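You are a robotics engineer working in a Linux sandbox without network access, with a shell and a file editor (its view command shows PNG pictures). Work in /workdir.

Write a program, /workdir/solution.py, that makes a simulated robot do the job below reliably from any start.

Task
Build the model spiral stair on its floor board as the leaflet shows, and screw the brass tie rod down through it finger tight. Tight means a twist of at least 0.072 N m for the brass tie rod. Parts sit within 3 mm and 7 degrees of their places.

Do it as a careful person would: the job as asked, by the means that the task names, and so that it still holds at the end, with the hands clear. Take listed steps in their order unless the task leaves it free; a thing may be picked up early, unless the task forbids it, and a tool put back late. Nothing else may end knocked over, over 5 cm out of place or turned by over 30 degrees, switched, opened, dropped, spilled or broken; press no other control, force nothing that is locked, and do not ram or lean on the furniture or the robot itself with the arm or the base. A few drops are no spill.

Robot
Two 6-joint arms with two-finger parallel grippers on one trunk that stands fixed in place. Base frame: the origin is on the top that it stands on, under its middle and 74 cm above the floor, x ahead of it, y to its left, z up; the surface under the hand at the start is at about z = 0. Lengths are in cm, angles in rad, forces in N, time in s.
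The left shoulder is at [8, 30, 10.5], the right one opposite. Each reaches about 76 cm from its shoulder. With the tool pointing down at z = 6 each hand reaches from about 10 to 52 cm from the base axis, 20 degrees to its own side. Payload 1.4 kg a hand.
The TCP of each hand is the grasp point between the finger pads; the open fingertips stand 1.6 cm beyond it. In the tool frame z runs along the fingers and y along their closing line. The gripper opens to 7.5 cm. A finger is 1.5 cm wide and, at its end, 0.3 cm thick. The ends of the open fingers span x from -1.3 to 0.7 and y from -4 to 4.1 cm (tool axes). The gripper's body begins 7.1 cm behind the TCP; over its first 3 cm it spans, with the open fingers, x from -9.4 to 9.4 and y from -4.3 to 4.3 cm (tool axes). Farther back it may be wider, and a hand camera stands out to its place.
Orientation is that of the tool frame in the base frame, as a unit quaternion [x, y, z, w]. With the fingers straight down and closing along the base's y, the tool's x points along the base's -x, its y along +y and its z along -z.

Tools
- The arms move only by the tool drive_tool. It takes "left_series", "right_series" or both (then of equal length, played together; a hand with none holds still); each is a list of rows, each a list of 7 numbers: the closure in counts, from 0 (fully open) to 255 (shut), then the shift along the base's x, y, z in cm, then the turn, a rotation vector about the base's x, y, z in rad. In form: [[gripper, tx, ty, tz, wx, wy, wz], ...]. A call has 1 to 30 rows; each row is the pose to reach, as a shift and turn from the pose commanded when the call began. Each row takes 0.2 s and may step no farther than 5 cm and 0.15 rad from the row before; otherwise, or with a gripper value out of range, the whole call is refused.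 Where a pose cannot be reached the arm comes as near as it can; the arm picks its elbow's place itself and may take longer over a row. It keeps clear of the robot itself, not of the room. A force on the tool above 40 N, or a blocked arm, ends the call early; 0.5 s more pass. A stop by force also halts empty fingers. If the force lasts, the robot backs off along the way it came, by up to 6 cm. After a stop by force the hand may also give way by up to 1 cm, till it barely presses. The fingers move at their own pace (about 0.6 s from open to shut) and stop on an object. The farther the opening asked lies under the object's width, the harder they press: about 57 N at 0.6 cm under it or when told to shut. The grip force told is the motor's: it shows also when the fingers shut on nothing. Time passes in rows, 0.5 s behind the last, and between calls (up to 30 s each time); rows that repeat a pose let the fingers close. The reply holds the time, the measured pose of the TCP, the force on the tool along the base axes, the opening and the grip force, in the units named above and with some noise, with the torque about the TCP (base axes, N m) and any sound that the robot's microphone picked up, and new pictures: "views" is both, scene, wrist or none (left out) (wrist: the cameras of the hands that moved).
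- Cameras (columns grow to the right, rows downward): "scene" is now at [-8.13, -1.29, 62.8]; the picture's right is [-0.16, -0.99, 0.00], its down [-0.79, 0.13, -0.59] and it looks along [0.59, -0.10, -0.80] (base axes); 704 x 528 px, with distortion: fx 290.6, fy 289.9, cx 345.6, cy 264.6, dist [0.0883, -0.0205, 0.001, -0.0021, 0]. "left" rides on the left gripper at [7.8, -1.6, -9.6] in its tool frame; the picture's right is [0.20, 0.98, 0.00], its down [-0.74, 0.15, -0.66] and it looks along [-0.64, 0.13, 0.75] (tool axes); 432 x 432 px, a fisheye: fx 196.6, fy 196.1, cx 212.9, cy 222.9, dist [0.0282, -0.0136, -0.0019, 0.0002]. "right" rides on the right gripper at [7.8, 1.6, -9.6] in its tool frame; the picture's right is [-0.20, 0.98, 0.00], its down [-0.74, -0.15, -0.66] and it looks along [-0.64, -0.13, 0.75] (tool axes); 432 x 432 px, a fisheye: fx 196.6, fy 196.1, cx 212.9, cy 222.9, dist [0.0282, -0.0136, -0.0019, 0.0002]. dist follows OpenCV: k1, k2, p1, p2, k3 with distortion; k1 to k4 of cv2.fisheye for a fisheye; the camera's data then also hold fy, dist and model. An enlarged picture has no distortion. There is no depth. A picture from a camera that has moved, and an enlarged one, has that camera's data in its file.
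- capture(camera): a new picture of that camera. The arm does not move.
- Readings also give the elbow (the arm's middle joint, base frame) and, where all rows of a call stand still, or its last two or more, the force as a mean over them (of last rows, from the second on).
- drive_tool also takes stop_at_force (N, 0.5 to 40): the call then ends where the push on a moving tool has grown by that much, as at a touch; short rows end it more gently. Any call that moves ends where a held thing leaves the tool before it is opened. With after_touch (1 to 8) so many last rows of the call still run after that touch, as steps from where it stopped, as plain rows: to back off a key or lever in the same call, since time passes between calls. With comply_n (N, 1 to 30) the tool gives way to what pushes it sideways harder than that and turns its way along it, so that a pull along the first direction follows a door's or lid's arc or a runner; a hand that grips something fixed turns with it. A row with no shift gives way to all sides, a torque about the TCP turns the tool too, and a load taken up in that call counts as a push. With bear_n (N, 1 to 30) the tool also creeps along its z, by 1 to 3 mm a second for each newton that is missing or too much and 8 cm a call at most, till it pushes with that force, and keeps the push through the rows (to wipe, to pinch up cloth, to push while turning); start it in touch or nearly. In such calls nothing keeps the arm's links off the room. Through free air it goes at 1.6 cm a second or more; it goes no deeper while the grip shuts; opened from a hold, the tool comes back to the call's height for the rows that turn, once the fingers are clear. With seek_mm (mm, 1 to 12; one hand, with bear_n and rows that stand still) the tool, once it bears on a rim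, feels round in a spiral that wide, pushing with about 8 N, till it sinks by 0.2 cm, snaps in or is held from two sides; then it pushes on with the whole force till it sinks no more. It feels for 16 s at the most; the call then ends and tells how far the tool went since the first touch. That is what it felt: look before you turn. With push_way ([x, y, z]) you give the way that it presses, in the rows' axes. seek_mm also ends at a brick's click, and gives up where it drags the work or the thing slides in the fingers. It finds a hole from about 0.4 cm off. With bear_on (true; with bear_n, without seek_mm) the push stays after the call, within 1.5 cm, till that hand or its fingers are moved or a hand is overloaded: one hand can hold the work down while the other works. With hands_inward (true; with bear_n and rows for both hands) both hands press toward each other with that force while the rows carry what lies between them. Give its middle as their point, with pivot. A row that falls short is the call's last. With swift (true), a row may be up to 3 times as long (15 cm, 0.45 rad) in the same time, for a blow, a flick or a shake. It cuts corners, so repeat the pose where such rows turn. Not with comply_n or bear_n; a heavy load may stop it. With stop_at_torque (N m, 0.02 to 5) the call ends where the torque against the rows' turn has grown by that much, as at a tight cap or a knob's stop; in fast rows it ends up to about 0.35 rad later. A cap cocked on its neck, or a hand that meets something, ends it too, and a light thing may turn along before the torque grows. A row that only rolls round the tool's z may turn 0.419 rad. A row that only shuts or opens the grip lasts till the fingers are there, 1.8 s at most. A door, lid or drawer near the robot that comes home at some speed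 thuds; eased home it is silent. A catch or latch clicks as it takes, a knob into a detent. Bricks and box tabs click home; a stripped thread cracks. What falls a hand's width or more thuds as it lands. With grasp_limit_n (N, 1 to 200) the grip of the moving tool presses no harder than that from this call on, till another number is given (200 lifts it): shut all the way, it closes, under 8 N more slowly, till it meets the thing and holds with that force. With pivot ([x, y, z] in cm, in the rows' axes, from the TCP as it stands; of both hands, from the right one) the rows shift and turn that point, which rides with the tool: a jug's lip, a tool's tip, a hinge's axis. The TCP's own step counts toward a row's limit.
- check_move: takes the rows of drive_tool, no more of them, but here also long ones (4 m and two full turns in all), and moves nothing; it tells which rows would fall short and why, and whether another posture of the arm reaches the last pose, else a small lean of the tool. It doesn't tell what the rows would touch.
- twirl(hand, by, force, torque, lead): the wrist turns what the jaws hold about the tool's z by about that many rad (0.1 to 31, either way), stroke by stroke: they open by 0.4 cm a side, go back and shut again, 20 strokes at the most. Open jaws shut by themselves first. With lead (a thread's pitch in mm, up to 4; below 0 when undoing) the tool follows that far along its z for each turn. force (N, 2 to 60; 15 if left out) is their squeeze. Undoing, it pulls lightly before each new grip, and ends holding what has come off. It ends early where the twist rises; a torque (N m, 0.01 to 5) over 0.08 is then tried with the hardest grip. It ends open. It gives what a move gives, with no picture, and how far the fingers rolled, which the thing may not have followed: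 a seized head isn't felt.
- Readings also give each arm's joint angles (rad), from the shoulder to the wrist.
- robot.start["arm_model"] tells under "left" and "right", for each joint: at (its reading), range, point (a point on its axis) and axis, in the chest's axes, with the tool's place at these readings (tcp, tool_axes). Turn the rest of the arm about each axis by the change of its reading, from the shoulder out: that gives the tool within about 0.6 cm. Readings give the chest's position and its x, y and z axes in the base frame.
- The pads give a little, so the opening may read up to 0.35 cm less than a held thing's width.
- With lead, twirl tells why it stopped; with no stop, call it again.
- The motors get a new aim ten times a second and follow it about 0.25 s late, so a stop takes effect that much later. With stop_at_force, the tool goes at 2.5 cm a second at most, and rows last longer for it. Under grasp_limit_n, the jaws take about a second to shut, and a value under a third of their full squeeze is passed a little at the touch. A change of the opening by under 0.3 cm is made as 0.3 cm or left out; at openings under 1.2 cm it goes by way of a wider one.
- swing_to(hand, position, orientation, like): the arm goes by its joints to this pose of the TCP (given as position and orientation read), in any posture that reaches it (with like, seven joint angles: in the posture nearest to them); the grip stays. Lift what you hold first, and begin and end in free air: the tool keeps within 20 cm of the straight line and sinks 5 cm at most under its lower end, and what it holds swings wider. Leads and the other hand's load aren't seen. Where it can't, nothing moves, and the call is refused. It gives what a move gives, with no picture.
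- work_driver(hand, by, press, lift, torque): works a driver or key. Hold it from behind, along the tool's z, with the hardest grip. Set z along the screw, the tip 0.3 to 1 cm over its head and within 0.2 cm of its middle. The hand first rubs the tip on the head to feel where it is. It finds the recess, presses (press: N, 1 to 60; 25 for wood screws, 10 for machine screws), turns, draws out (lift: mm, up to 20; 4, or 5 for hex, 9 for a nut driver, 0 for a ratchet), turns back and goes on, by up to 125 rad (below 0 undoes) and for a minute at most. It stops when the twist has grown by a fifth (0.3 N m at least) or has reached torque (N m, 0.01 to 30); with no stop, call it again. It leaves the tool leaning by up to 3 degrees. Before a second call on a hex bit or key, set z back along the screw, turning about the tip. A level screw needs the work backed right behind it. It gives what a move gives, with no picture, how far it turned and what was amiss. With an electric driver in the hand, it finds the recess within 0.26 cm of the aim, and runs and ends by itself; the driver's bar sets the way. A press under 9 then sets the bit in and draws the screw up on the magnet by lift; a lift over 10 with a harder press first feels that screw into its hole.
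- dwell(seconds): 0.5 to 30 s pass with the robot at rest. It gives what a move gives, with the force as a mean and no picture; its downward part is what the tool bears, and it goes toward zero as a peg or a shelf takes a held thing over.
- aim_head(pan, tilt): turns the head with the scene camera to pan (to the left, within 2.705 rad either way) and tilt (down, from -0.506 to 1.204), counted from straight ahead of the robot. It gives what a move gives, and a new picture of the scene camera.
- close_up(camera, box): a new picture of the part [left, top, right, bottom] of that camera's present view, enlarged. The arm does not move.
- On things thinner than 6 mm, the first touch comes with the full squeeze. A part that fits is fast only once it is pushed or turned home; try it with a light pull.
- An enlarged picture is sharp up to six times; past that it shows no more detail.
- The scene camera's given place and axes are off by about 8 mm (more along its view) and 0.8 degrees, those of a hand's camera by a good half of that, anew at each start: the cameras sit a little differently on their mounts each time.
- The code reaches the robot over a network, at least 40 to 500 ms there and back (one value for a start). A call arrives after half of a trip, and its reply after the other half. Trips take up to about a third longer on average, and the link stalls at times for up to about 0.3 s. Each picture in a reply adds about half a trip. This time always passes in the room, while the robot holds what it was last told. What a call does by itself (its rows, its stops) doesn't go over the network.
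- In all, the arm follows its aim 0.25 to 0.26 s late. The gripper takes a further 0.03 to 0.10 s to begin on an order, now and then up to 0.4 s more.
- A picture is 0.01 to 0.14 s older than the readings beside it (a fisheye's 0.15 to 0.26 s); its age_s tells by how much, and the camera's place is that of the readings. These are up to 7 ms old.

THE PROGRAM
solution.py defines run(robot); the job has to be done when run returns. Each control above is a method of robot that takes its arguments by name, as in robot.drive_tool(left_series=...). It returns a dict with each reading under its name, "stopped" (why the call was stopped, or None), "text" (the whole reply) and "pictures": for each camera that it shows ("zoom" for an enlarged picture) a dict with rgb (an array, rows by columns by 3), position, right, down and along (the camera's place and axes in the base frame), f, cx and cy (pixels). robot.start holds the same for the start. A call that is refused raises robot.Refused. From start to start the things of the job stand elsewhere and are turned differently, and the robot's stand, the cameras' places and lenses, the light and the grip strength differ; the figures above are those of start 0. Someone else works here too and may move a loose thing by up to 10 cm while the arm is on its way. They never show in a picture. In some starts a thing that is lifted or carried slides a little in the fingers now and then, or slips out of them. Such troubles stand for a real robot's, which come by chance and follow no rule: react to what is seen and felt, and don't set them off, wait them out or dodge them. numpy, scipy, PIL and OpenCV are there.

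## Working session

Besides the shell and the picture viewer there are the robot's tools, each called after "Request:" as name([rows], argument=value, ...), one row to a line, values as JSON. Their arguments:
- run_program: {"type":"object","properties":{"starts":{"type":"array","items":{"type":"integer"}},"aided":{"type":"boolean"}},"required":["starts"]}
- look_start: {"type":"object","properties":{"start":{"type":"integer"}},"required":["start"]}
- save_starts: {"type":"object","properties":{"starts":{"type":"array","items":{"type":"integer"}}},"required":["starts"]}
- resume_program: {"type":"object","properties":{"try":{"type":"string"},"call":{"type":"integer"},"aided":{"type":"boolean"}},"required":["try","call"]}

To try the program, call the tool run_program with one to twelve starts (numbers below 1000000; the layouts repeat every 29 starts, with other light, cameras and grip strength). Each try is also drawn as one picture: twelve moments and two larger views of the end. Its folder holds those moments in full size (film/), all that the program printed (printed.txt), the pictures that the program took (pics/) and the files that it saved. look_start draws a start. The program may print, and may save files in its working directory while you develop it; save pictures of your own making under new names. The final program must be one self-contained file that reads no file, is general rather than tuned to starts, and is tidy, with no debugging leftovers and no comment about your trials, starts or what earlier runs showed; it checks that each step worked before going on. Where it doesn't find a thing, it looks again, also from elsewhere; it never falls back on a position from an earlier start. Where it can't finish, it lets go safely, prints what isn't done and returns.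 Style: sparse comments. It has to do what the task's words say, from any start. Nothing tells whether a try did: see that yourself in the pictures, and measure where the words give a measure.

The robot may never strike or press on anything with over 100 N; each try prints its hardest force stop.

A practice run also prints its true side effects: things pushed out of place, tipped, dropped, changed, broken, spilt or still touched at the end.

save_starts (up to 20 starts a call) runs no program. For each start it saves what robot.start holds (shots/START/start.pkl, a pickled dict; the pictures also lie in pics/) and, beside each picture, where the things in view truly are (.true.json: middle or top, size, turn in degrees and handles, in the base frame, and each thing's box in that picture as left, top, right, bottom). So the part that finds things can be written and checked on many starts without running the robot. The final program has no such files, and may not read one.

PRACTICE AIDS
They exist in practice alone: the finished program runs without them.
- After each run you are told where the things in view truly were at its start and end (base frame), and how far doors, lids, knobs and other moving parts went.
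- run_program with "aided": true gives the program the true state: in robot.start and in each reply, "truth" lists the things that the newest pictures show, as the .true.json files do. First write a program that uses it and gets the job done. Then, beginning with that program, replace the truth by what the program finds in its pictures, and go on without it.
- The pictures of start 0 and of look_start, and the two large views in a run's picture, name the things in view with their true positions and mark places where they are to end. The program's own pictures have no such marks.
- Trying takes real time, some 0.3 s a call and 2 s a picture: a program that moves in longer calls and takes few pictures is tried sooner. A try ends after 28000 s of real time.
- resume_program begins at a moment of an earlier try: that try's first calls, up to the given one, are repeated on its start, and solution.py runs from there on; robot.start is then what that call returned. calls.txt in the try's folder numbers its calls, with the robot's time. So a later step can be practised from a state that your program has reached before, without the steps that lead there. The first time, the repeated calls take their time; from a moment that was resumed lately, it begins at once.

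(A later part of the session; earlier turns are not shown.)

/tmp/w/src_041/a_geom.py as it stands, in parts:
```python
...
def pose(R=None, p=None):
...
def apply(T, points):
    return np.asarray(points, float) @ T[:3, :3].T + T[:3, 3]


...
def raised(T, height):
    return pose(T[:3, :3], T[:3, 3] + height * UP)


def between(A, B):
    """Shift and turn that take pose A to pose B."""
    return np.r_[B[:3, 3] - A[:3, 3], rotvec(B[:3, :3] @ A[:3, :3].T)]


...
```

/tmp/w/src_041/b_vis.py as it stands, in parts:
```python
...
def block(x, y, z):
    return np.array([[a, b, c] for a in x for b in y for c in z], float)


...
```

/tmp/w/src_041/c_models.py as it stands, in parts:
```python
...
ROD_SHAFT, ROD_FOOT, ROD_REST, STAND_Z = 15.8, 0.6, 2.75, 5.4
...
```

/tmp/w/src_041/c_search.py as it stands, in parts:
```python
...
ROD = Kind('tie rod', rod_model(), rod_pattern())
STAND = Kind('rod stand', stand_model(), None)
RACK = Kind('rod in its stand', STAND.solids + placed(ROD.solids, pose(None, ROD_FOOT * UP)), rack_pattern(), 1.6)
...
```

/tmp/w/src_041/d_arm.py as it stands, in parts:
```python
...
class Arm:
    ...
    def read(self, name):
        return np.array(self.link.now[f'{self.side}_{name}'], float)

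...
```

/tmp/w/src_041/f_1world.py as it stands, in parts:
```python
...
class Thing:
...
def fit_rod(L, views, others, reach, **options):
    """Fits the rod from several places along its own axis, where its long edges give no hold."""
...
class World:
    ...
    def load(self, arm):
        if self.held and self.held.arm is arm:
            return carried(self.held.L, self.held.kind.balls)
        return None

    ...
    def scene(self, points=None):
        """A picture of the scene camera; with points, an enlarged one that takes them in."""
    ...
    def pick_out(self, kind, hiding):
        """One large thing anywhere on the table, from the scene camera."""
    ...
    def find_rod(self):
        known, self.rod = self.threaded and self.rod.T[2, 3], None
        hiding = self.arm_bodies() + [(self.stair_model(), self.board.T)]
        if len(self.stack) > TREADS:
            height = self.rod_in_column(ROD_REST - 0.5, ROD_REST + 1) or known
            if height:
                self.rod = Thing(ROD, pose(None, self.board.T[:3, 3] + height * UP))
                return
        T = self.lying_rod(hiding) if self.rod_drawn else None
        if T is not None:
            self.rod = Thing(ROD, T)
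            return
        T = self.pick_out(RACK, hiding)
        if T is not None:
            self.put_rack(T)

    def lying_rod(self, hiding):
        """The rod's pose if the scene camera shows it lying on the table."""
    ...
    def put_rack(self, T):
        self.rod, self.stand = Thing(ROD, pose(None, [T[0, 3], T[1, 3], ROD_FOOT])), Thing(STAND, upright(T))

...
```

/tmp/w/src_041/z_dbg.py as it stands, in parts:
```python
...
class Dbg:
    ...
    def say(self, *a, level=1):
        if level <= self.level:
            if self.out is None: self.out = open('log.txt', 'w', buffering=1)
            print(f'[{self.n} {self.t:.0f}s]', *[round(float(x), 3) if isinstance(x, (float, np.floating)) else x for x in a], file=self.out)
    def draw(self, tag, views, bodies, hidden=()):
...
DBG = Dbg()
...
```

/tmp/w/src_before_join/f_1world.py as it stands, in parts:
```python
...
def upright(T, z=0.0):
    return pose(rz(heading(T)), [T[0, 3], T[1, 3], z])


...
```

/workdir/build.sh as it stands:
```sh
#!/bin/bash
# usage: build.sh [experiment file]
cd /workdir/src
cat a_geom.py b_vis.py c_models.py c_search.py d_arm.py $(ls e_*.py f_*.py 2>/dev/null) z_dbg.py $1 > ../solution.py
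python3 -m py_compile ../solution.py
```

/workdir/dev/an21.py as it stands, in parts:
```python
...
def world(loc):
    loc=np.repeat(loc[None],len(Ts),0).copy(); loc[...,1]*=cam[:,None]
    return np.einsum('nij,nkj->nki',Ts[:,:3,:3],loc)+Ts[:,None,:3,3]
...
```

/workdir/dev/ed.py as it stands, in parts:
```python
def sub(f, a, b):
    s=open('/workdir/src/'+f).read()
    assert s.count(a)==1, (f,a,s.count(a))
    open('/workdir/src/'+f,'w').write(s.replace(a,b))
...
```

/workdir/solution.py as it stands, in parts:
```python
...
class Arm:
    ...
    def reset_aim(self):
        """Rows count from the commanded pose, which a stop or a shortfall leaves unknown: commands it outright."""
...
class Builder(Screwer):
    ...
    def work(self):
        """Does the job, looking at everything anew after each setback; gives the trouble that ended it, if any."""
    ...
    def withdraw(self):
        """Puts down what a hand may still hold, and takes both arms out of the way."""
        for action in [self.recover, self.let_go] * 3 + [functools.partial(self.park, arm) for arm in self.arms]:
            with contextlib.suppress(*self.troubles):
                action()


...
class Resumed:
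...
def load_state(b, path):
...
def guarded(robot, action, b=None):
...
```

```bash
cd /workdir; cat src/d_arm.py
```

```text
# ---------------------------------------------------------------- the arms

OPEN = 3.3


class Chain:
    """Closed-form kinematics of one arm, for single poses or arrays of them."""
    USED = [0, 1, 3, 4, 5, 6]
    MOTOR = np.array([-8.0, 0, 1.4])

    def __init__(self, model, chest):
        self.start = np.array(model['at'])[self.USED]
        self.lo, self.hi = np.array(model['range'])[self.USED].T
        points = np.array(model['point'])[self.USED] + chest
        axes = unit(np.array(model['axis'])[self.USED])
        tool = pose(ortho(np.array(model['tool_axes']).T), np.array(model['tcp']) + chest)
        for j in range(6):
            R = rot(-axes[j] * self.start[j])
            back = pose(R, points[j] - R @ points[j])
            points[j:], axes[j:], tool = apply(back, points[j:]), axes[j:] @ R.T, back @ tool
        self.sign = round(axes[0, 2])
        self.base = points[0] * [1, 1, 0]
        self.shoulder = (points[1] - self.base) * [1, 0, 1]
        self.upper, self.fore = np.diff(points[1:4], axis=0) * [1, 0, 1]
        self.neck = (points[4] - points[3]) * UP
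        self.zero = np.round(tool[:3, :3])
        self.offset = self.zero.T @ (tool[:3, 3] - points[3] - self.neck) * [1, 0, 1]

    def links(self, q):
        """Tool poses, and the places of shoulder, elbow, wrist pitch joint, wrist centre and the motor beside that."""
        q = np.asarray(q, float)
        R = rz(self.sign * q[..., 0])
        joints = [self.base + R @ self.shoulder]
        for j, link in enumerate((self.upper, self.fore, self.neck)):
            R = R @ about(1, q[..., j + 1])
            joints.append(joints[-1] + R @ link)
        joints.append(joints[3] + R @ self.MOTOR)
        R = R @ about(0, self.sign * q[..., 4]) @ about(1, q[..., 5]) @ self.zero
        T = np.zeros(q.shape[:-1] + (4, 4))
        T[..., :3, :3], T[..., :3, 3], T[..., 3, 3] = R, joints[3] + R @ self.offset, 1
        return T, np.stack(joints, -2)

    def fk(self, q):
        return self.links(q)[0]

    def jacobian(self, q, held=np.eye(4)):
        T = self.fk(q + np.vstack([np.zeros(6), np.eye(6) * 1e-5])) @ held
        spin = T[1:, :3, :3] @ T[0, :3, :3].T
        return np.c_[T[1:, :3, 3] - T[0, :3, 3], spin[:, 2, 1], spin[:, 0, 2], spin[:, 1, 0]].T * 1e5

    def ik(self, T):
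        """Elbow-up joint angles; NaN beyond the arm's length."""
        wrist = T[..., :3, 3] - T[..., :3, :3] @ self.offset - self.base
        swing = np.arctan2(wrist[..., 1], wrist[..., 0])
        M = rz(-swing) @ T[..., :3, :3] @ self.zero.T * self.sign
        pitch = np.arctan2(M[..., 0, 1], M[..., 2, 1]) % (2 * np.pi)
        x = np.hypot(wrist[..., 0], wrist[..., 1]) - self.shoulder[0] - self.neck[2] * np.sin(pitch)
        z = wrist[..., 2] - self.shoulder[2] - self.neck[2] * np.cos(pitch)
        a, b = np.linalg.norm(self.upper), np.linalg.norm(self.fore)
        with np.errstate(invalid='ignore'):
            bend = np.arccos((x * x + z * z - a * a - b * b) / (2 * a * b))
        lift = np.arctan2(x, z) - np.arctan2(b * np.sin(bend), a + b * np.cos(bend))
        elbow = bend - math.atan2(self.fore[0], self.fore[2])
        return np.stack([self.sign * swing, lift, elbow, pitch - lift - elbow,
                         np.arccos(np.clip(M[..., 1, 1] * self.sign, -1, 1)),
                         np.arctan2(M[..., 1, 0], -M[..., 1, 2])], -1)

    def spare(self, q):
        """How far the joints are from their limits and from a stretched elbow."""
        room = np.minimum(q - self.lo, self.hi - q).min(-1)
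        return np.nan_to_num(np.minimum(room, q[..., 2] - 0.45), nan=-1.0)


class Link:
    """The robot, with its latest readings."""

    def __init__(self, robot):
        self.robot, self.now = robot, robot.start
        self.white = {camera: table_colour(picture['rgb']) for camera, picture in robot.start['pictures'].items()}

    def call(self, name, **arguments):
        reply = getattr(self.robot, name)(**arguments)
        self.now = {**self.now, **reply}
        DBG.call(name, arguments, reply)  #D
        return reply

    def picture(self, camera, box=None):
        if box is None:
            picture = self.call('capture', camera=camera)['pictures'][camera]
        else:
            picture = self.call('close_up', camera=camera, box=[int(round(b)) for b in box])['pictures']['zoom']
        return View(picture, self.white[camera])


class Arm:
    FRICTION = np.array([11, 17, 17, 14, 11, 11]) / 1000
    SCATTER = np.array([1.5, 2.5, 2.5, 1.7, 1.2, 1.2]) / 1000
    WRIST = np.array([0, 0, 0, 1, 1, 1])
    SUBSETS = np.array(list(itertools.product([0, 1], repeat=6)), float)

    def __init__(self, link, side):
        self.link, self.side = link, side
        self.chain = Chain(link.now['arm_model'][side], np.array(link.now['chest position']))
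        self.aim, self.astray = self.chain.start.copy(), True
        self.closure = 0
        self.slack = np.array([self.FRICTION, self.FRICTION])
        self.mount = np.eye(4)
        self.camera = None
        self.barred, self.caution = [], 1.0
        self.forget()
        out = np.sign(self.chain.base[1]) * 0.95
        self.parked = self.chain.ik(pose(tool_axes(out, 0.45), self.chain.base + polar(29, out, 25)))

    def forget(self):
        """Drops all that sightings have told of the readings' errors."""
        self.postures, self.errors, self.acquainted = np.zeros((0, 6)), np.zeros((0, 6)), False

    def read(self, name):
        return np.array(self.link.now[f'{self.side}_{name}'], float)

    @property
    def gap(self):
        return float(self.read('finger_gap'))

    @property
    def joints(self):
        """The coarse joint readings, sharpened by the finer reading of the tool's pose."""
        q = self.read('joint angles')[Chain.USED]
        told = pose(Rotation.from_quat(self.read('orientation')).as_matrix(), self.read('position'))
        weight = np.array([100, 100, 100, 1200, 1200, 1200.0])
        J = self.chain.jacobian(q) * weight[:, None]
        return q + np.linalg.solve(J.T @ J + 1500 ** 2 * np.eye(6), J.T @ (between(self.chain.fk(q), told) * weight))

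    def error(self, q):
        """What the readings miss in these postures, as a shift and three wrist angles; near the last sighting, that rules."""
        if len(self.errors) == 0:
            return np.zeros(np.shape(q))
        apart = cdist(np.vstack([np.reshape(q, (-1, 6)), self.postures[-1]]), self.postures, 'sqeuclidean')
        weight = 1 / np.square(0.15 + apart)
        mean = weight @ self.errors / weight.sum(1, keepdims=True)
        return (mean + np.exp(-apart[:, -1:] / 0.6) * (self.errors[-1] - mean[-1]))[:-1].reshape(np.shape(q))

    def links(self, q, error=None):
        error = self.error(q) if error is None else error
        T, joints = self.chain.links(q + error * self.WRIST)
        T[..., :3, 3] += error[..., :3]
        return T, joints + error[..., None, :3]

    @property
    def tool(self):
        return self.links(self.joints)[0]

    def solve(self, T):
        error = np.broadcast_to(self.error(self.joints), T.shape[:-2] + (6,))
        for _ in range(3):
            told = T.copy()
            told[..., :3, 3] -= error[..., :3]
            q = self.chain.ik(told) - error * self.WRIST
            error = self.error(np.nan_to_num(q))
        return q

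    def jacobian(self, held=np.eye(4)):
        q = self.joints
        return self.chain.jacobian(q + self.error(q) * self.WRIST, held)

    def bent(self, turn):
        """The tool's pose if the wrist were off by this turn."""
        T, joints = self.links(self.joints)
        return pose(rot(turn), joints[3] - rot(turn) @ joints[3]) @ T

    def doubtful_tool(self):
        """The tool's pose as reckoned, and then as a bent wrist might have it."""
        return [self.bent(turn) for turn in np.vstack([np.zeros(3), ring(0.06, 0, 6), ring(0.11, 0, 10)])]

    def levelled(self, seen):
        """Where a thing seen in the tool's frame is, given that it stands on the table."""
        return upright(self.bent(rotvec(onto((self.tool @ seen)[:3, 2], UP))) @ seen)

    def anchor(self, seen, known):
        """Notes the error of the readings, from a pose seen in the tool's frame whose true place is known."""
        q, true = self.joints, known @ inv(seen)
        error, spin = self.error(q), self.jacobian()[3:, 3:]
        DBG.anchor(self, q, true)  #D
        for _ in range(3):
            error[3:] += np.linalg.solve(spin, between(self.links(q, error)[0], true)[3:])
        error[:3] += between(self.links(q, error)[0], true)[:3]
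        apart = np.abs(self.postures - q).max(1)
        others = apart > np.maximum(0.2, 0.4 * np.linalg.norm((self.errors - error)[:, :3], axis=1))
        self.postures, self.errors = np.vstack([self.postures[others], q]), np.vstack([self.errors[others], error])

    def body(self):
        return gripper_model(round(self.gap, 1)), np.eye(4)

    def rows(self, qs):
        origin = self.chain.fk(self.aim)
        return {self.side + '_series': [[int(self.closure)] + between(origin, T).tolist() for T in self.chain.fk(qs)]}

    def send(self, qs, **options):
        qs = np.vstack([self.aim, np.clip(qs, self.chain.lo + 0.004, self.chain.hi - 0.004)])
        T = self.chain.fk(qs)
        steps = np.linalg.norm(np.reshape([between(A, B) for A, B in zip(T, T[1:])], (-1, 2, 3)), axis=2) / [4.5, 0.135]
        qs = np.vstack([np.linspace(a, b, 2 + int(step.max()))[1:] for a, b, step in zip(qs, qs[1:], steps)])
        for part in np.split(qs, range(30, len(qs), 30)):
            reply = self.link.call('drive_tool', **self.rows(part), **options)
            stopped, short = reply.get('stopped'), 'out of reach' in reply['text']
            self.aim = self.joints if stopped or short else part[-1]
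            if stopped or short or self.astray:
                self.reset_aim()
            if stopped:
                raise Halted(stopped)
            if 'leant on' in reply['text'] or short and np.abs(self.joints - part[-1]).max() > 0.08:
                self.barred.append(part[-1])
                raise Halted('the arm fell short' if short else 'the arm touched something')

    def reset_aim(self):
        """Rows count from the commanded pose, which a stop or a shortfall leaves unknown: commands it outright."""
        q = np.clip(self.aim, self.chain.lo + 0.01, self.chain.hi - 0.01)
        T, self.astray = self.chain.fk(q), True
        with contextlib.suppress(self.link.robot.Refused):
            self.link.call('swing_to', hand=self.side, position=T[:3, 3].tolist(), like=np.insert(q, 2, 0).tolist(),
                           orientation=Rotation.from_matrix(T[:3, :3]).as_quat().tolist())
            self.aim, self.astray = q, False

    def check(self, corners, play=0.0):
        """Asks whether the robot would let the arm pass through these postures, and stray from the last by some play;
        if not, plans keep away from that one."""
        corners = [self.aim] + list(corners)
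        qs = np.vstack([np.linspace(a, b, 1 + min(4, 20 // len(corners)))[1:] for a, b in zip(corners, corners[1:])])
        strays = play * self.caution * np.diag([0.04, 0.025, 0.025, 0.04, 0.04, 0])[:5]
        qs = np.clip(np.vstack([qs, qs[-1] + strays, qs[-1] - strays]), self.chain.lo, self.chain.hi)
        text = self.link.call('check_move', **self.rows(qs))['text']
        if 'would meet' in text:
            DBG.say('check', len(qs), text[:160].replace('\n', ' | '))  #D
            self.barred.append(corners[-1])
            raise Barred('the robot is in its own way')

    def follow(self, qs, rest=True, **options):
        """Leads each joint along the path by its friction; with rest, the command then goes back to the path's end."""
        qs = np.array(qs)
        before = self.joints
        way, lead = np.zeros(6), []
        for step, whole in zip(np.diff(np.vstack([before, qs]), axis=0), qs - before):
            way = np.where(np.abs(step) > 1e-3 / len(qs), np.sign(step), way)
            lead.append(way * np.where(way > 0, self.slack[0], self.slack[1]))
        rows = qs + lead
        self.send(np.vstack([rows, rows[-1], rows[-1]] + [qs[-1]] * rest), **options)
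        return way

    def path(self, corners, speed):
        """Rows through these joint angles, eased in and out."""
        corners = np.array(corners)
        dense = np.vstack([np.linspace(a, b, 12)[:-1] for a, b in zip(corners, corners[1:])] + [corners[-1]])
        T = self.chain.fk(dense)
        turn = np.linalg.norm(np.diff(T[:, :3, :3], axis=0), axis=(1, 2)) / math.sqrt(2)
        shift = np.linalg.norm(np.diff(T[:, :3, 3], axis=0), axis=1)
        length = np.r_[0, np.cumsum(np.maximum(shift / speed, turn / min(0.1, 0.04 * speed)) + 1e-9)]
        count = int(math.ceil(length[-1] + min(2.0, length[-1])))
        pace = np.minimum(np.minimum(np.arange(1, count + 1), np.arange(count, 0, -1)), 3.0)
        at = np.cumsum(pace) / pace.sum() * length[-1]
        return np.stack([np.interp(at, length, column) for column in dense.T], 1)

    def line(self, goal, speed=2.0):
        start = self.tool
        d = between(start, goal)
        qs = self.solve(np.array([nudge(start, d * s) for s in np.linspace(0, 1, 7)[1:]]))
        if self.chain.spare(qs).min() < -0.005:
            raise Halted('out of reach')
        self.follow(self.path(np.vstack([self.joints, qs]), speed))

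    def travel(self, corners, speed=3.5):
        corners = [self.joints] + list(corners)
        self.follow(np.vstack([self.path(leg, speed) for leg in zip(corners, corners[1:])]))

    def settle(self, goal, held=np.eye(4), near=(0.05, 0.05, 0.08), angle=0.014, rounds=5):
        """Creeps up on a pose of the tool, or of what it holds, with short pulses of as few joints as will do; gives what is left."""
        weight = 1 / np.r_[near, np.broadcast_to(angle, 3)]
        for _ in range(rounds):
            q = self.joints
            miss = between(self.tool @ held, goal) * weight
            DBG.say('    settle', miss / weight * [10, 10, 10, 57, 57, 57], level=2)  #D
            if np.abs(miss).max() < 1:
                break
            J = self.jacobian(held) * weight[:, None]
            Js = J * self.SUBSETS[:, None]
            steps = np.linalg.solve(Js.transpose(0, 2, 1) @ Js + 400 * np.eye(6), (miss @ Js)[..., None])[..., 0]
            cost = np.square(miss - steps @ J.T).sum(1) + self.SUBSETS @ np.square(J * self.SCATTER).sum(0)
            cost += 1e6 * ((steps < 0) & (q + steps < self.chain.lo) | (steps > 0) & (q + steps > self.chain.hi)).any(1)
            step = steps[1 + cost[1:].argmin()]
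            step[np.abs(step) < 1e-3] = 0
            self.pulse(q, step / max(1, np.abs(step).sum() / 0.08))
        return between(self.tool @ held, goal)

    def dip(self, held):
        """The joint step that lowers what is held by 1 cm with the shoulder alone, and the shift and turn it gives."""
        column = self.jacobian(held)[:, 1]
        return np.eye(6)[1] / -column[2], column / -column[2]

    def lower(self, held, depth):
        """Lowers (or raises) by the shoulder alone: friction keeps the other joints, and so the line, steady."""
        q, step = self.joints, self.dip(held)[0] * depth
        self.follow([q + step * share for share in (0.5, 1)])
        DBG.say('      lower', depth, step * 1000, 'got', (self.joints - q) * 1000, level=2)  #D

    def pulse(self, q, step):
        way = self.follow([q + step])
        moved = (self.joints - q) * way
        DBG.say('      pulse', step * 1000, 'got', (self.joints - q) * 1000, 'slack', np.where(way > 0, self.slack[0], self.slack[1]) * np.abs(way) * 1000, level=2)  #D
        short = np.abs(step) - moved
        short = np.where(moved < 7e-4, np.maximum(short, 0.003), 0.6 * short)
        self.slack += np.array([way > 0, way < 0]) * np.clip(short, -0.006, 0.006)
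        self.slack = np.clip(self.slack, 0.4 * self.FRICTION, 2 * self.FRICTION)

    def grip(self, gap, force=30):
        """Moves the fingers and waits till they are there, or hold something."""
        self.closure = int(np.clip(round(255 * (1 - gap / 7.5)), 0, 255))
        q = self.joints
        for _ in range(4):
            self.send([q] * 2, grasp_limit_n=force)
            if abs(self.gap - gap) < 0.25 or gap < self.gap and self.read('gripper_force') > 0.6 * force:
                break

    def look(self, points=None, margin=1.15):
        """A picture of the hand camera in the tool's frame, enlarged to take in these points of that frame."""
        box = None
        if points is not None:
            uv = self.camera.project(points)
            middle = (uv.min(0) + uv.max(0)) / 2 - self.camera.c
            least = 36 * math.cos(min(np.linalg.norm(middle / self.camera.f), 0.95)) ** 2
            half = np.clip(np.ptp(uv, axis=0).max() * margin / 2, least, 130)
            while np.linalg.norm(np.abs(middle) + half) > 1.07 * self.camera.f[0]:
                middle *= 0.99
            middle = np.clip(middle + self.camera.c, half, self.camera.w - half)
            box = np.r_[middle - half, middle + half]
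        view = self.link.picture(self.side, box)
        return view.moved(self.mount @ inv(self.chain.fk(self.joints)))

    def closer(self, points, margin=1.15):
        """As look, but in the base frame."""
        return self.look(apply(inv(self.tool), points), margin).moved(self.tool)

    def calibrate(self):
        """Finds where the camera really sits, from the fingers in its pictures."""
        self.camera = self.look()
        for gap, reach in ((None, 1.0), (OPEN, 0.2)):
            if gap is None:
                views = [self.camera]
            else:
                self.grip(gap)
                views = [self.look(), self.look(block([-3, 0.4], [-gap / 2 - 0.5, gap / 2 + 0.5], [-2, 1.6]))]
            F, share, _ = fit(*self.body(), views, (), reach, None, (1, 1, 1, 0.004, 0.004, 0.004))
            DBG.say('mount', self.side, between(np.eye(4), F) * [1, 1, 1, 57, 57, 57], share)  #D
            if share > 0.5:
                self.mount, self.camera = inv(F) @ self.mount, self.camera.moved(inv(F))
```

```bash
cd /workdir; python3 - <<'E'
exec(open('/workdir/dev/ed.py').read())
f='src/f_1world.py'
sub(f,"""        T = self.lying_rod(hiding) if self.rod_drawn else None
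        if T is not None:
            self.rod = Thing(ROD, T)
            return
        T = self.pick_out(RACK, hiding)
        if T is not None:
            self.put_rack(T)
""","""        rack = self.pick_out(RACK, hiding)
        if self.rod_drawn:
            stand = self.stand.T if rack is None else upright(rack)
            if self.rod_stands(stand, hiding):
                rack = stand
            else:
                T = self.lying_rod(hiding + [(STAND.solids, stand)])
                if T is not None:
                    self.rod = Thing(ROD, T)
                    return
        if rack is not None:
            self.put_rack(rack)

    def rod_stands(self, stand, hiding):
        \"\"\"Whether the scene camera shows the rod in a stand at this pose.\"\"\"
        view = self.scene(apply(stand, block([-3, 3], [-3, 3], [STAND_Z - 1, ROD_SHAFT + 4])))
        T, share, agree = fit_rod(raised(stand, ROD_FOOT), [view], hiding + [(STAND.solids, stand)], 0.75)
        DBG.say('   rod stands', between(stand, T) * U, share, agree)  #D
        DBG.draw('stands', [view], [(ROD.solids, T)], hiding)  #D
        return share > 0.6 and agree > 60
""")
E
sed -n 395,414p runs/041_start102/log.txt | cut -c1-220; python3 dev/an51.py 2>&1 | head -5; head -30 dev/an51.py
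```

```text
[271 424s] CHOSE left tread [   7.7    17.35    0.   -175.78    0.      0.  ] grasp yaw 132.0 tilt 0.28 [-0.29  0.32  2.1 ] False
[271 424s] route left 2 [[15.0, 15.0, 15.0], [8.0, 17.0, 10.0]]
[274 429s]    detect tread 0.902 [   7.45   17.47   -0.1  -176.28    0.2    -0.44] 0.966 168
[274 429s]    detect tread 0.498 [  2.99  21.77  -0.   -92.09   0.12  -0.02] 0.203 27
[274 429s]    detect tread 0.477 [   5.33   21.1     0.01 -120.29    0.01   -0.11] 0.145 18
[274 429s]    detect tread 0.403 [ 10.6    2.59  -0.01 -98.72   0.5   -0.31] 0.991 109
[274 429s]    detect landing 0.52 [  7.44  17.46  -0.05 138.51   1.14  -0.65] 0.558 106
[274 429s]    detect landing 0.431 [   5.44   20.94   -0.08 -134.74    0.3     0.08] 0.089 20
[274 429s]    detect landing 0.424 [   2.99   21.63   -0.11 -106.89    0.49   -0.1 ] 0.147 33
[274 429s] glance innovation [ 2.5  -1.22  0.97 -0.44 -0.2   0.5 ] 2 2
[278 432s] near [ 1.13 -0.01 -0.81 -0.01  0.29  0.13] 0.904
[279 434s] TEXT left hand out of reach, approached as far as the arm can: row 1 (row 1: the arm would meet the robot's body; short by 0.6 cm and 0.017 rad)
[280 435s] SETBACK the arm fell short send:876 < follow:909 < line:931 < pick:1935 < step:2126 < advance:2564 < proceed:2595 < work:2618
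[280 435s] STATE 0280
[282 440s] route left 2 [[22.0, 36.0, 26.0], [22.0, 55.0, 26.0]]
[286 447s]    detect floor board 0.806 [29.47 13.95 -0.08 -6.33 -0.25  0.29] 0.862 1889
[286 447s] floor board [29.47 13.95 -0.08 -6.33 -0.25  0.29] 1.669
[287 447s] stack level 6 [-0.4   0.27 -0.   -0.   -0.01 -3.67] 0.252 90
[288 447s] stack level 5 [0.13 0.4  0.   0.07 0.08 0.03] 0.976 290
[289 447s]    detect rod in its stand 0.908 [25.42 39.31 -0.07 89.64 -0.53  0.63] 0.748 258
6844 left joints allow a turn about the tool's z of: [#, #]
4535 taken
4382 # times; it has an f, cx and cy of its own
3664 right joints allow a turn about the tool's z of: [#, #]
998 left hand out of reach, approached as far as the arm can: row # (row #: the arm would meet the other arm; shor
import glob,pickle,re,collections
known=collections.Counter(); ex=collections.defaultdict(list)
for f in sorted(glob.glob('/workdir/runs/0[23]*_start*/data.pkl')):
    try: log,data=pickle.load(open(f,'rb'))
    except Exception as e: print(f,e); continue
    for n,(name,args,rep) in enumerate(log,1):
        if name=='check_move': continue
        for l in rep.get('text','').split('\n'):
            if re.match(r'^(t|left_\w+|right_\w+|left_joint angles|right_joint angles|chest position|chest axes|head pan, tilt):',l): continue
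            k=re.sub(r'-?[\d.]+','#',l)[:110]
            known[k]+=1; ex[k].append((f.split('/')[-2],n,l))
for k,c in known.most_common(): print(c,k)
for k in ex:
    if 'lean' in k:
        for e in ex[k]: print(e)Traceback (most recent call last):
  File "<stdin>", line 3, in <module>
  File "<string>", line 2, in sub
FileNotFoundError: [Errno 2] No such file or directory: '/workdir/src/src/f_1world.py'
```

```bash
cd /workdir; python3 - <<'E'
exec(open('/workdir/dev/ed.py').read())
f='f_1world.py'
sub(f,"""        T = self.lying_rod(hiding) if self.rod_drawn else None
        if T is not None:
            self.rod = Thing(ROD, T)
            return
        T = self.pick_out(RACK, hiding)
        if T is not None:
            self.put_rack(T)
""","""        rack = self.pick_out(RACK, hiding)
        if self.rod_drawn:
            stand = self.stand.T if rack is None else upright(rack)
            if self.rod_stands(stand, hiding):
                rack = stand
            else:
                T = self.lying_rod(hiding + [(STAND.solids, stand)])
                if T is not None:
                    self.rod = Thing(ROD, T)
                    return
        if rack is not None:
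            self.put_rack(rack)

    def rod_stands(self, stand, hiding):
        \"\"\"Whether the scene camera shows the rod in a stand at this pose.\"\"\"
        view = self.scene(apply(stand, block([-3, 3], [-3, 3], [STAND_Z - 1, ROD_SHAFT + 4])))
        T, share, agree = fit_rod(raised(stand, ROD_FOOT), [view], hiding + [(STAND.solids, stand)], 0.75)
        DBG.say('   rod stands', between(stand, T) * U, share, agree)  #D
        DBG.draw('stands', [view], [(ROD.solids, T)], hiding)  #D
        return share > 0.6 and agree > 60
""")
E
cat > src/x_exp20.py <<'E'
def run(robot):
    b = Builder(Resumed(robot, 105))
    load_state(b, '/workdir/runs/041_start105/state_0422.pkl')
    def action(b):
        for arm in b.arms:
            arm.aim = arm.joints; arm.reset_aim()
        DBG.patience = 4
        b.world.rod_drawn = True
        b.wake = b.recover
        print(b.work()); b.withdraw()
    guarded(robot, action, b)
E
sed -n 418,426p runs/041_start105/calls.txt | cut -c1-200
python3 - <<'E'
import pickle
d=pickle.load(open('/workdir/runs/041_start105/state_0422.pkl','rb'))
print(d['held'], d['things'].keys(), d['things']['rod'], d['things']['stand'])
E
./build.sh x_exp20.py; python3 dev/undef.py solution.py | grep -v "unused local"; sed -i 's#runs/0\[23\]\*_start#runs/041*_start#' dev/an51.py; python3 dev/an51.py | cut -c1-170
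```

```text
418 669.1 s drive_tool
419 670.6 s drive_tool
420 672.1 s drive_tool
421 674.7 s drive_tool
422 675.8 s swing_to
423 677.1 s drive_tool
424 679.4 s drive_tool
425 679.7 s check_move
426 683.5 s drive_tool
('left', ('tie rod', array([[ 1.        ,  0.        ,  0.        , 25.44398219],
       [ 0.        ,  1.        ,  0.        , 48.80822813],
       [ 0.        ,  0.        ,  1.        ,  0.6       ],
       [ 0.        ,  0.        ,  0.        ,  1.        ]])), array([[-6.01747866e-01, -1.07027343e-01, -7.91482567e-01,
         1.29693662e+01],
       [-1.73824918e-01,  9.84776055e-01, -1.00973923e-03,
         5.00974932e-03],
       [ 7.79541149e-01,  1.36971784e-01, -6.11190909e-01,
         1.09193580e+01],
       [ 0.00000000e+00,  0.00000000e+00,  0.00000000e+00,
         1.00000000e+00]])) dict_keys(['board', 'rod', 'stand', 'leaflet']) None ('rod stand', array([[ 1.10299479e-02, -9.99939168e-01,  0.00000000e+00,
         2.54439822e+01],
       [ 9.99939168e-01,  1.10299479e-02,  0.00000000e+00,
         4.88082281e+01],
       [ 0.00000000e+00,  0.00000000e+00,  1.00000000e+00,
         0.00000000e+00],
       [ 0.00000000e+00,  0.00000000e+00,  0.00000000e+00,
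         1.00000000e+00]]))
unused globals ['os', 'run', 'standing_grasps']
unused methods []
2849 left joints allow a turn about the tool's z of: [#, #]
1827 # times; it has an f, cx and cy of its own
1743 right joints allow a turn about the tool's z of: [#, #]
1534 taken
99 left_mean force: [#, #, #]
99 right_mean force: [#, #, #]
12 stopped in row # (left hand): the torque grew by the amount asked; the commanded pose is now the measured one
10 stopped in row # (right hand): the torque grew by the amount asked; the commanded pose is now the measured one
1 left hand out of reach, approached as far as the arm can: row # (row #: the arm would meet the robot's body; s
1 stopped in row # (right hand): the held thing left the tool; the commanded pose is now the measured one
1 stopped in row # (left hand): the held thing left the tool; the commanded pose is now the measured one
```

```bash
cd /workdir; sed -i 's/        b.world.rod_drawn = True/        b.world.rod_drawn = True; b.world.held = None/' src/x_exp20.py; ./build.sh x_exp20.py; grep -n "standing_grasps" src/*.py dev/*.py | cut -c1-160
```

```text
src/e_plan.py:118:def standing_grasps(kind):
src/e_plan.py:185:GRASPS = {kind: standing_grasps(kind) for kind in (TREAD, LANDING)}
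```

Request:
resume_program(try="041_start105", call=422)

```text
start 105: the program ran to its end; ended at 1256 s after 277 calls; force stops 0; side effects: none; picture: runs/043_start105/film.png
truly, at the start (base frame, cm): stair floor board middle [29.8, 16.9, 3.2], turned -83.0 degrees; stair tread middle [9.6, 42.3, 3.3], turned -10.0 degrees; stair tread middle [27.3, -1.5, 3.3], turned 150.0 degrees; stair tread middle [43.6, 58.0, 3.3], turned 122.0 degrees; stair tread middle [11.8, 7.9, 3.3], turned -151.0 degrees; stair tread middle [35.5, 41.7, 3.3], turned 169.0 degrees; stair tread middle [14.1, 21.3, 3.3], turned 70.0 degrees; stair tread middle [34.4, 34.2, 3.3], turned 150.0 degrees; stair tread middle [46.4, 18.1, 3.3], turned 71.0 degrees; stair tread middle [25.0, 35.9, 3.3], turned 40.0 degrees; stair landing middle [37.5, -3.9, 3.4], turned -68.0 degrees; brass tie rod middle [25.4, 49.1, 9.6], turned 90.0 degrees; red doll t-shirt middle [35.8, -27.8, 2.0], its own corners (two of the hem, then the upper outer ends) [[31.4, -25.7, 0.1], [34.6, -26.1, 0.2], [29.6, -24.8, 0.3], [38.9, -33.2, 0.1]], the middle of its top edge [36.6, -20.9, 0.2], 28% lying open; leaflet middle [62.7, 32.1, 13.3], turned -91.0 degrees; folded red doll t-shirt middle [35.3, -62.7, 1.0], turned -91.0 degrees; folded red doll t-shirt middle [34.5, -63.0, 3.0], turned -89.0 degrees
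truly, at the end (base frame, cm): stair floor board middle [29.8, 16.9, 3.2], turned -83.0 degrees; stair tread middle [30.0, 14.4, 12.5], turned -83.0 degrees; stair tread middle [27.7, 15.4, 9.5], turned -143.0 degrees; stair tread middle [32.3, 17.3, 17.0], turned 6.0 degrees; stair tread middle [31.3, 14.9, 14.0], turned -54.0 degrees; stair tread middle [31.9, 18.5, 18.4], turned 36.0 degrees; stair tread middle [27.2, 16.7, 8.0], turned -173.0 degrees; stair tread middle [28.7, 14.6, 11.0], turned -113.0 degrees; stair tread middle [27.4, 18.0, 6.5], turned 157.0 degrees; stair tread middle [32.1, 16.0, 15.5], turned -24.0 degrees; stair landing middle [29.1, 20.1, 20.0], turned 66.0 degrees; brass tie rod middle [29.8, 16.9, 11.3], turned 9.0 degrees; brick panel pack middle [24.5, 65.0, 0.8], turned -10.0 degrees; folded red doll t-shirt middle [34.5, -63.0, 3.0], turned -89.0 degrees; folded red doll t-shirt middle [35.3, -62.7, 1.0], turned -91.0 degrees; fire log pack middle [35.0, 65.0, 0.9], turned -82.0 degrees
truly, parts that move: brown card box right back ear turns from 90 (shut) to 0 (open) degrees: 0 at the start, 0 to 0 on the way, 0 at the end; brown card box right front ear turns from 90 (shut) to 0 (open) degrees: -0 at the start, -0 to -0 on the way, -0 at the end; brown card box right lid wing turns from 90 (shut) to 0 (open) degrees: 0 at the start, 0 to 0 on the way, 0 at the end
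None
real 1565 cpu 41 stack 10 tight True []
```

```bash
cd /workdir; grep -n "rod stands\|lying\|SETBACK\|rod plan" runs/043_start105/log.txt | cut -c1-200; tail -15 runs/043_start105/log.txt | cut -c1-200
```

```text
9:[12 686s]    rod stands [-1.7  -2.3   8.13 -1.29 -0.95  0.35] 0.855 165
11:[12 686s] rod plan 7.171 left tilt 0.9 yaw 10.0
[255 1208s] sight knob [-0.  0.  0.] in hand [0.08 0.08 1.5 ] 0.81 0.579 innov [-0.61 -0.84  0.17 -0.01 -0.06 -0.  ]
[255 1208s]     settle [ 0.4   1.04  0.12  0.01 -0.01 -0.21]
[257 1220s] STROKE 100 gap -0.012 grip 1.45 37.8 stopped False M [ 0.   -0.11 -0.01] [] [] []
[261 1226s] sight knob [ 0.   -0.03 -0.01] in hand [ 0.25 -0.03  1.6 ] 0.817 0.768 innov [ 0.55 -0.22  0.45  0.    0.14  0.18]
[261 1226s]     settle [-0.45 -0.45 -1.25 -0.01  0.09  0.08]
[262 1230s]       pulse [ 0.    4.75  0.    2.66 -3.09  1.83] got [-1.23  4.24 -0.29  7.24 -0.44  7.76] slack [ 0.   10.27  0.   17.66 14.17 22.  ]
[262 1230s]     settle [ 0.44 -0.98 -0.18 -0.19 -0.42 -0.41]
[264 1234s] STOPPED stopped in row 5 (left hand): the torque grew by the amount asked; the commanded pose is now the measured one
[265 1234s] STROKE 21 gap -0.022 grip 1.45 37.9 stopped True M [ 0.21 -0.01 -0.01] [] [] []
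[269 1238s] sight knob [ 0.01 -0.04 -0.01] in hand [ 0.19 -0.01  1.57] 0.798 0.593 innov [ 0.03 -0.31  0.    0.08 -0.01 -0.01]
[269 1238s]     settle [ 0.09 -0.03 -0.8  -0.27  0.36  0.32]
[271 1243s] STOPPED stopped in row 4 (left hand): the torque grew by the amount asked; the commanded pose is now the measured one
[272 1244s] STROKE 13 gap -0.017 grip 1.45 35.9 stopped True M [0.07 0.   0.02] [] [] []
[274 1249s] STATE 0274
[275 1250s] route left 2 [[30.0, 21.0, 29.0], [23.0, 52.0, 24.0]]
```

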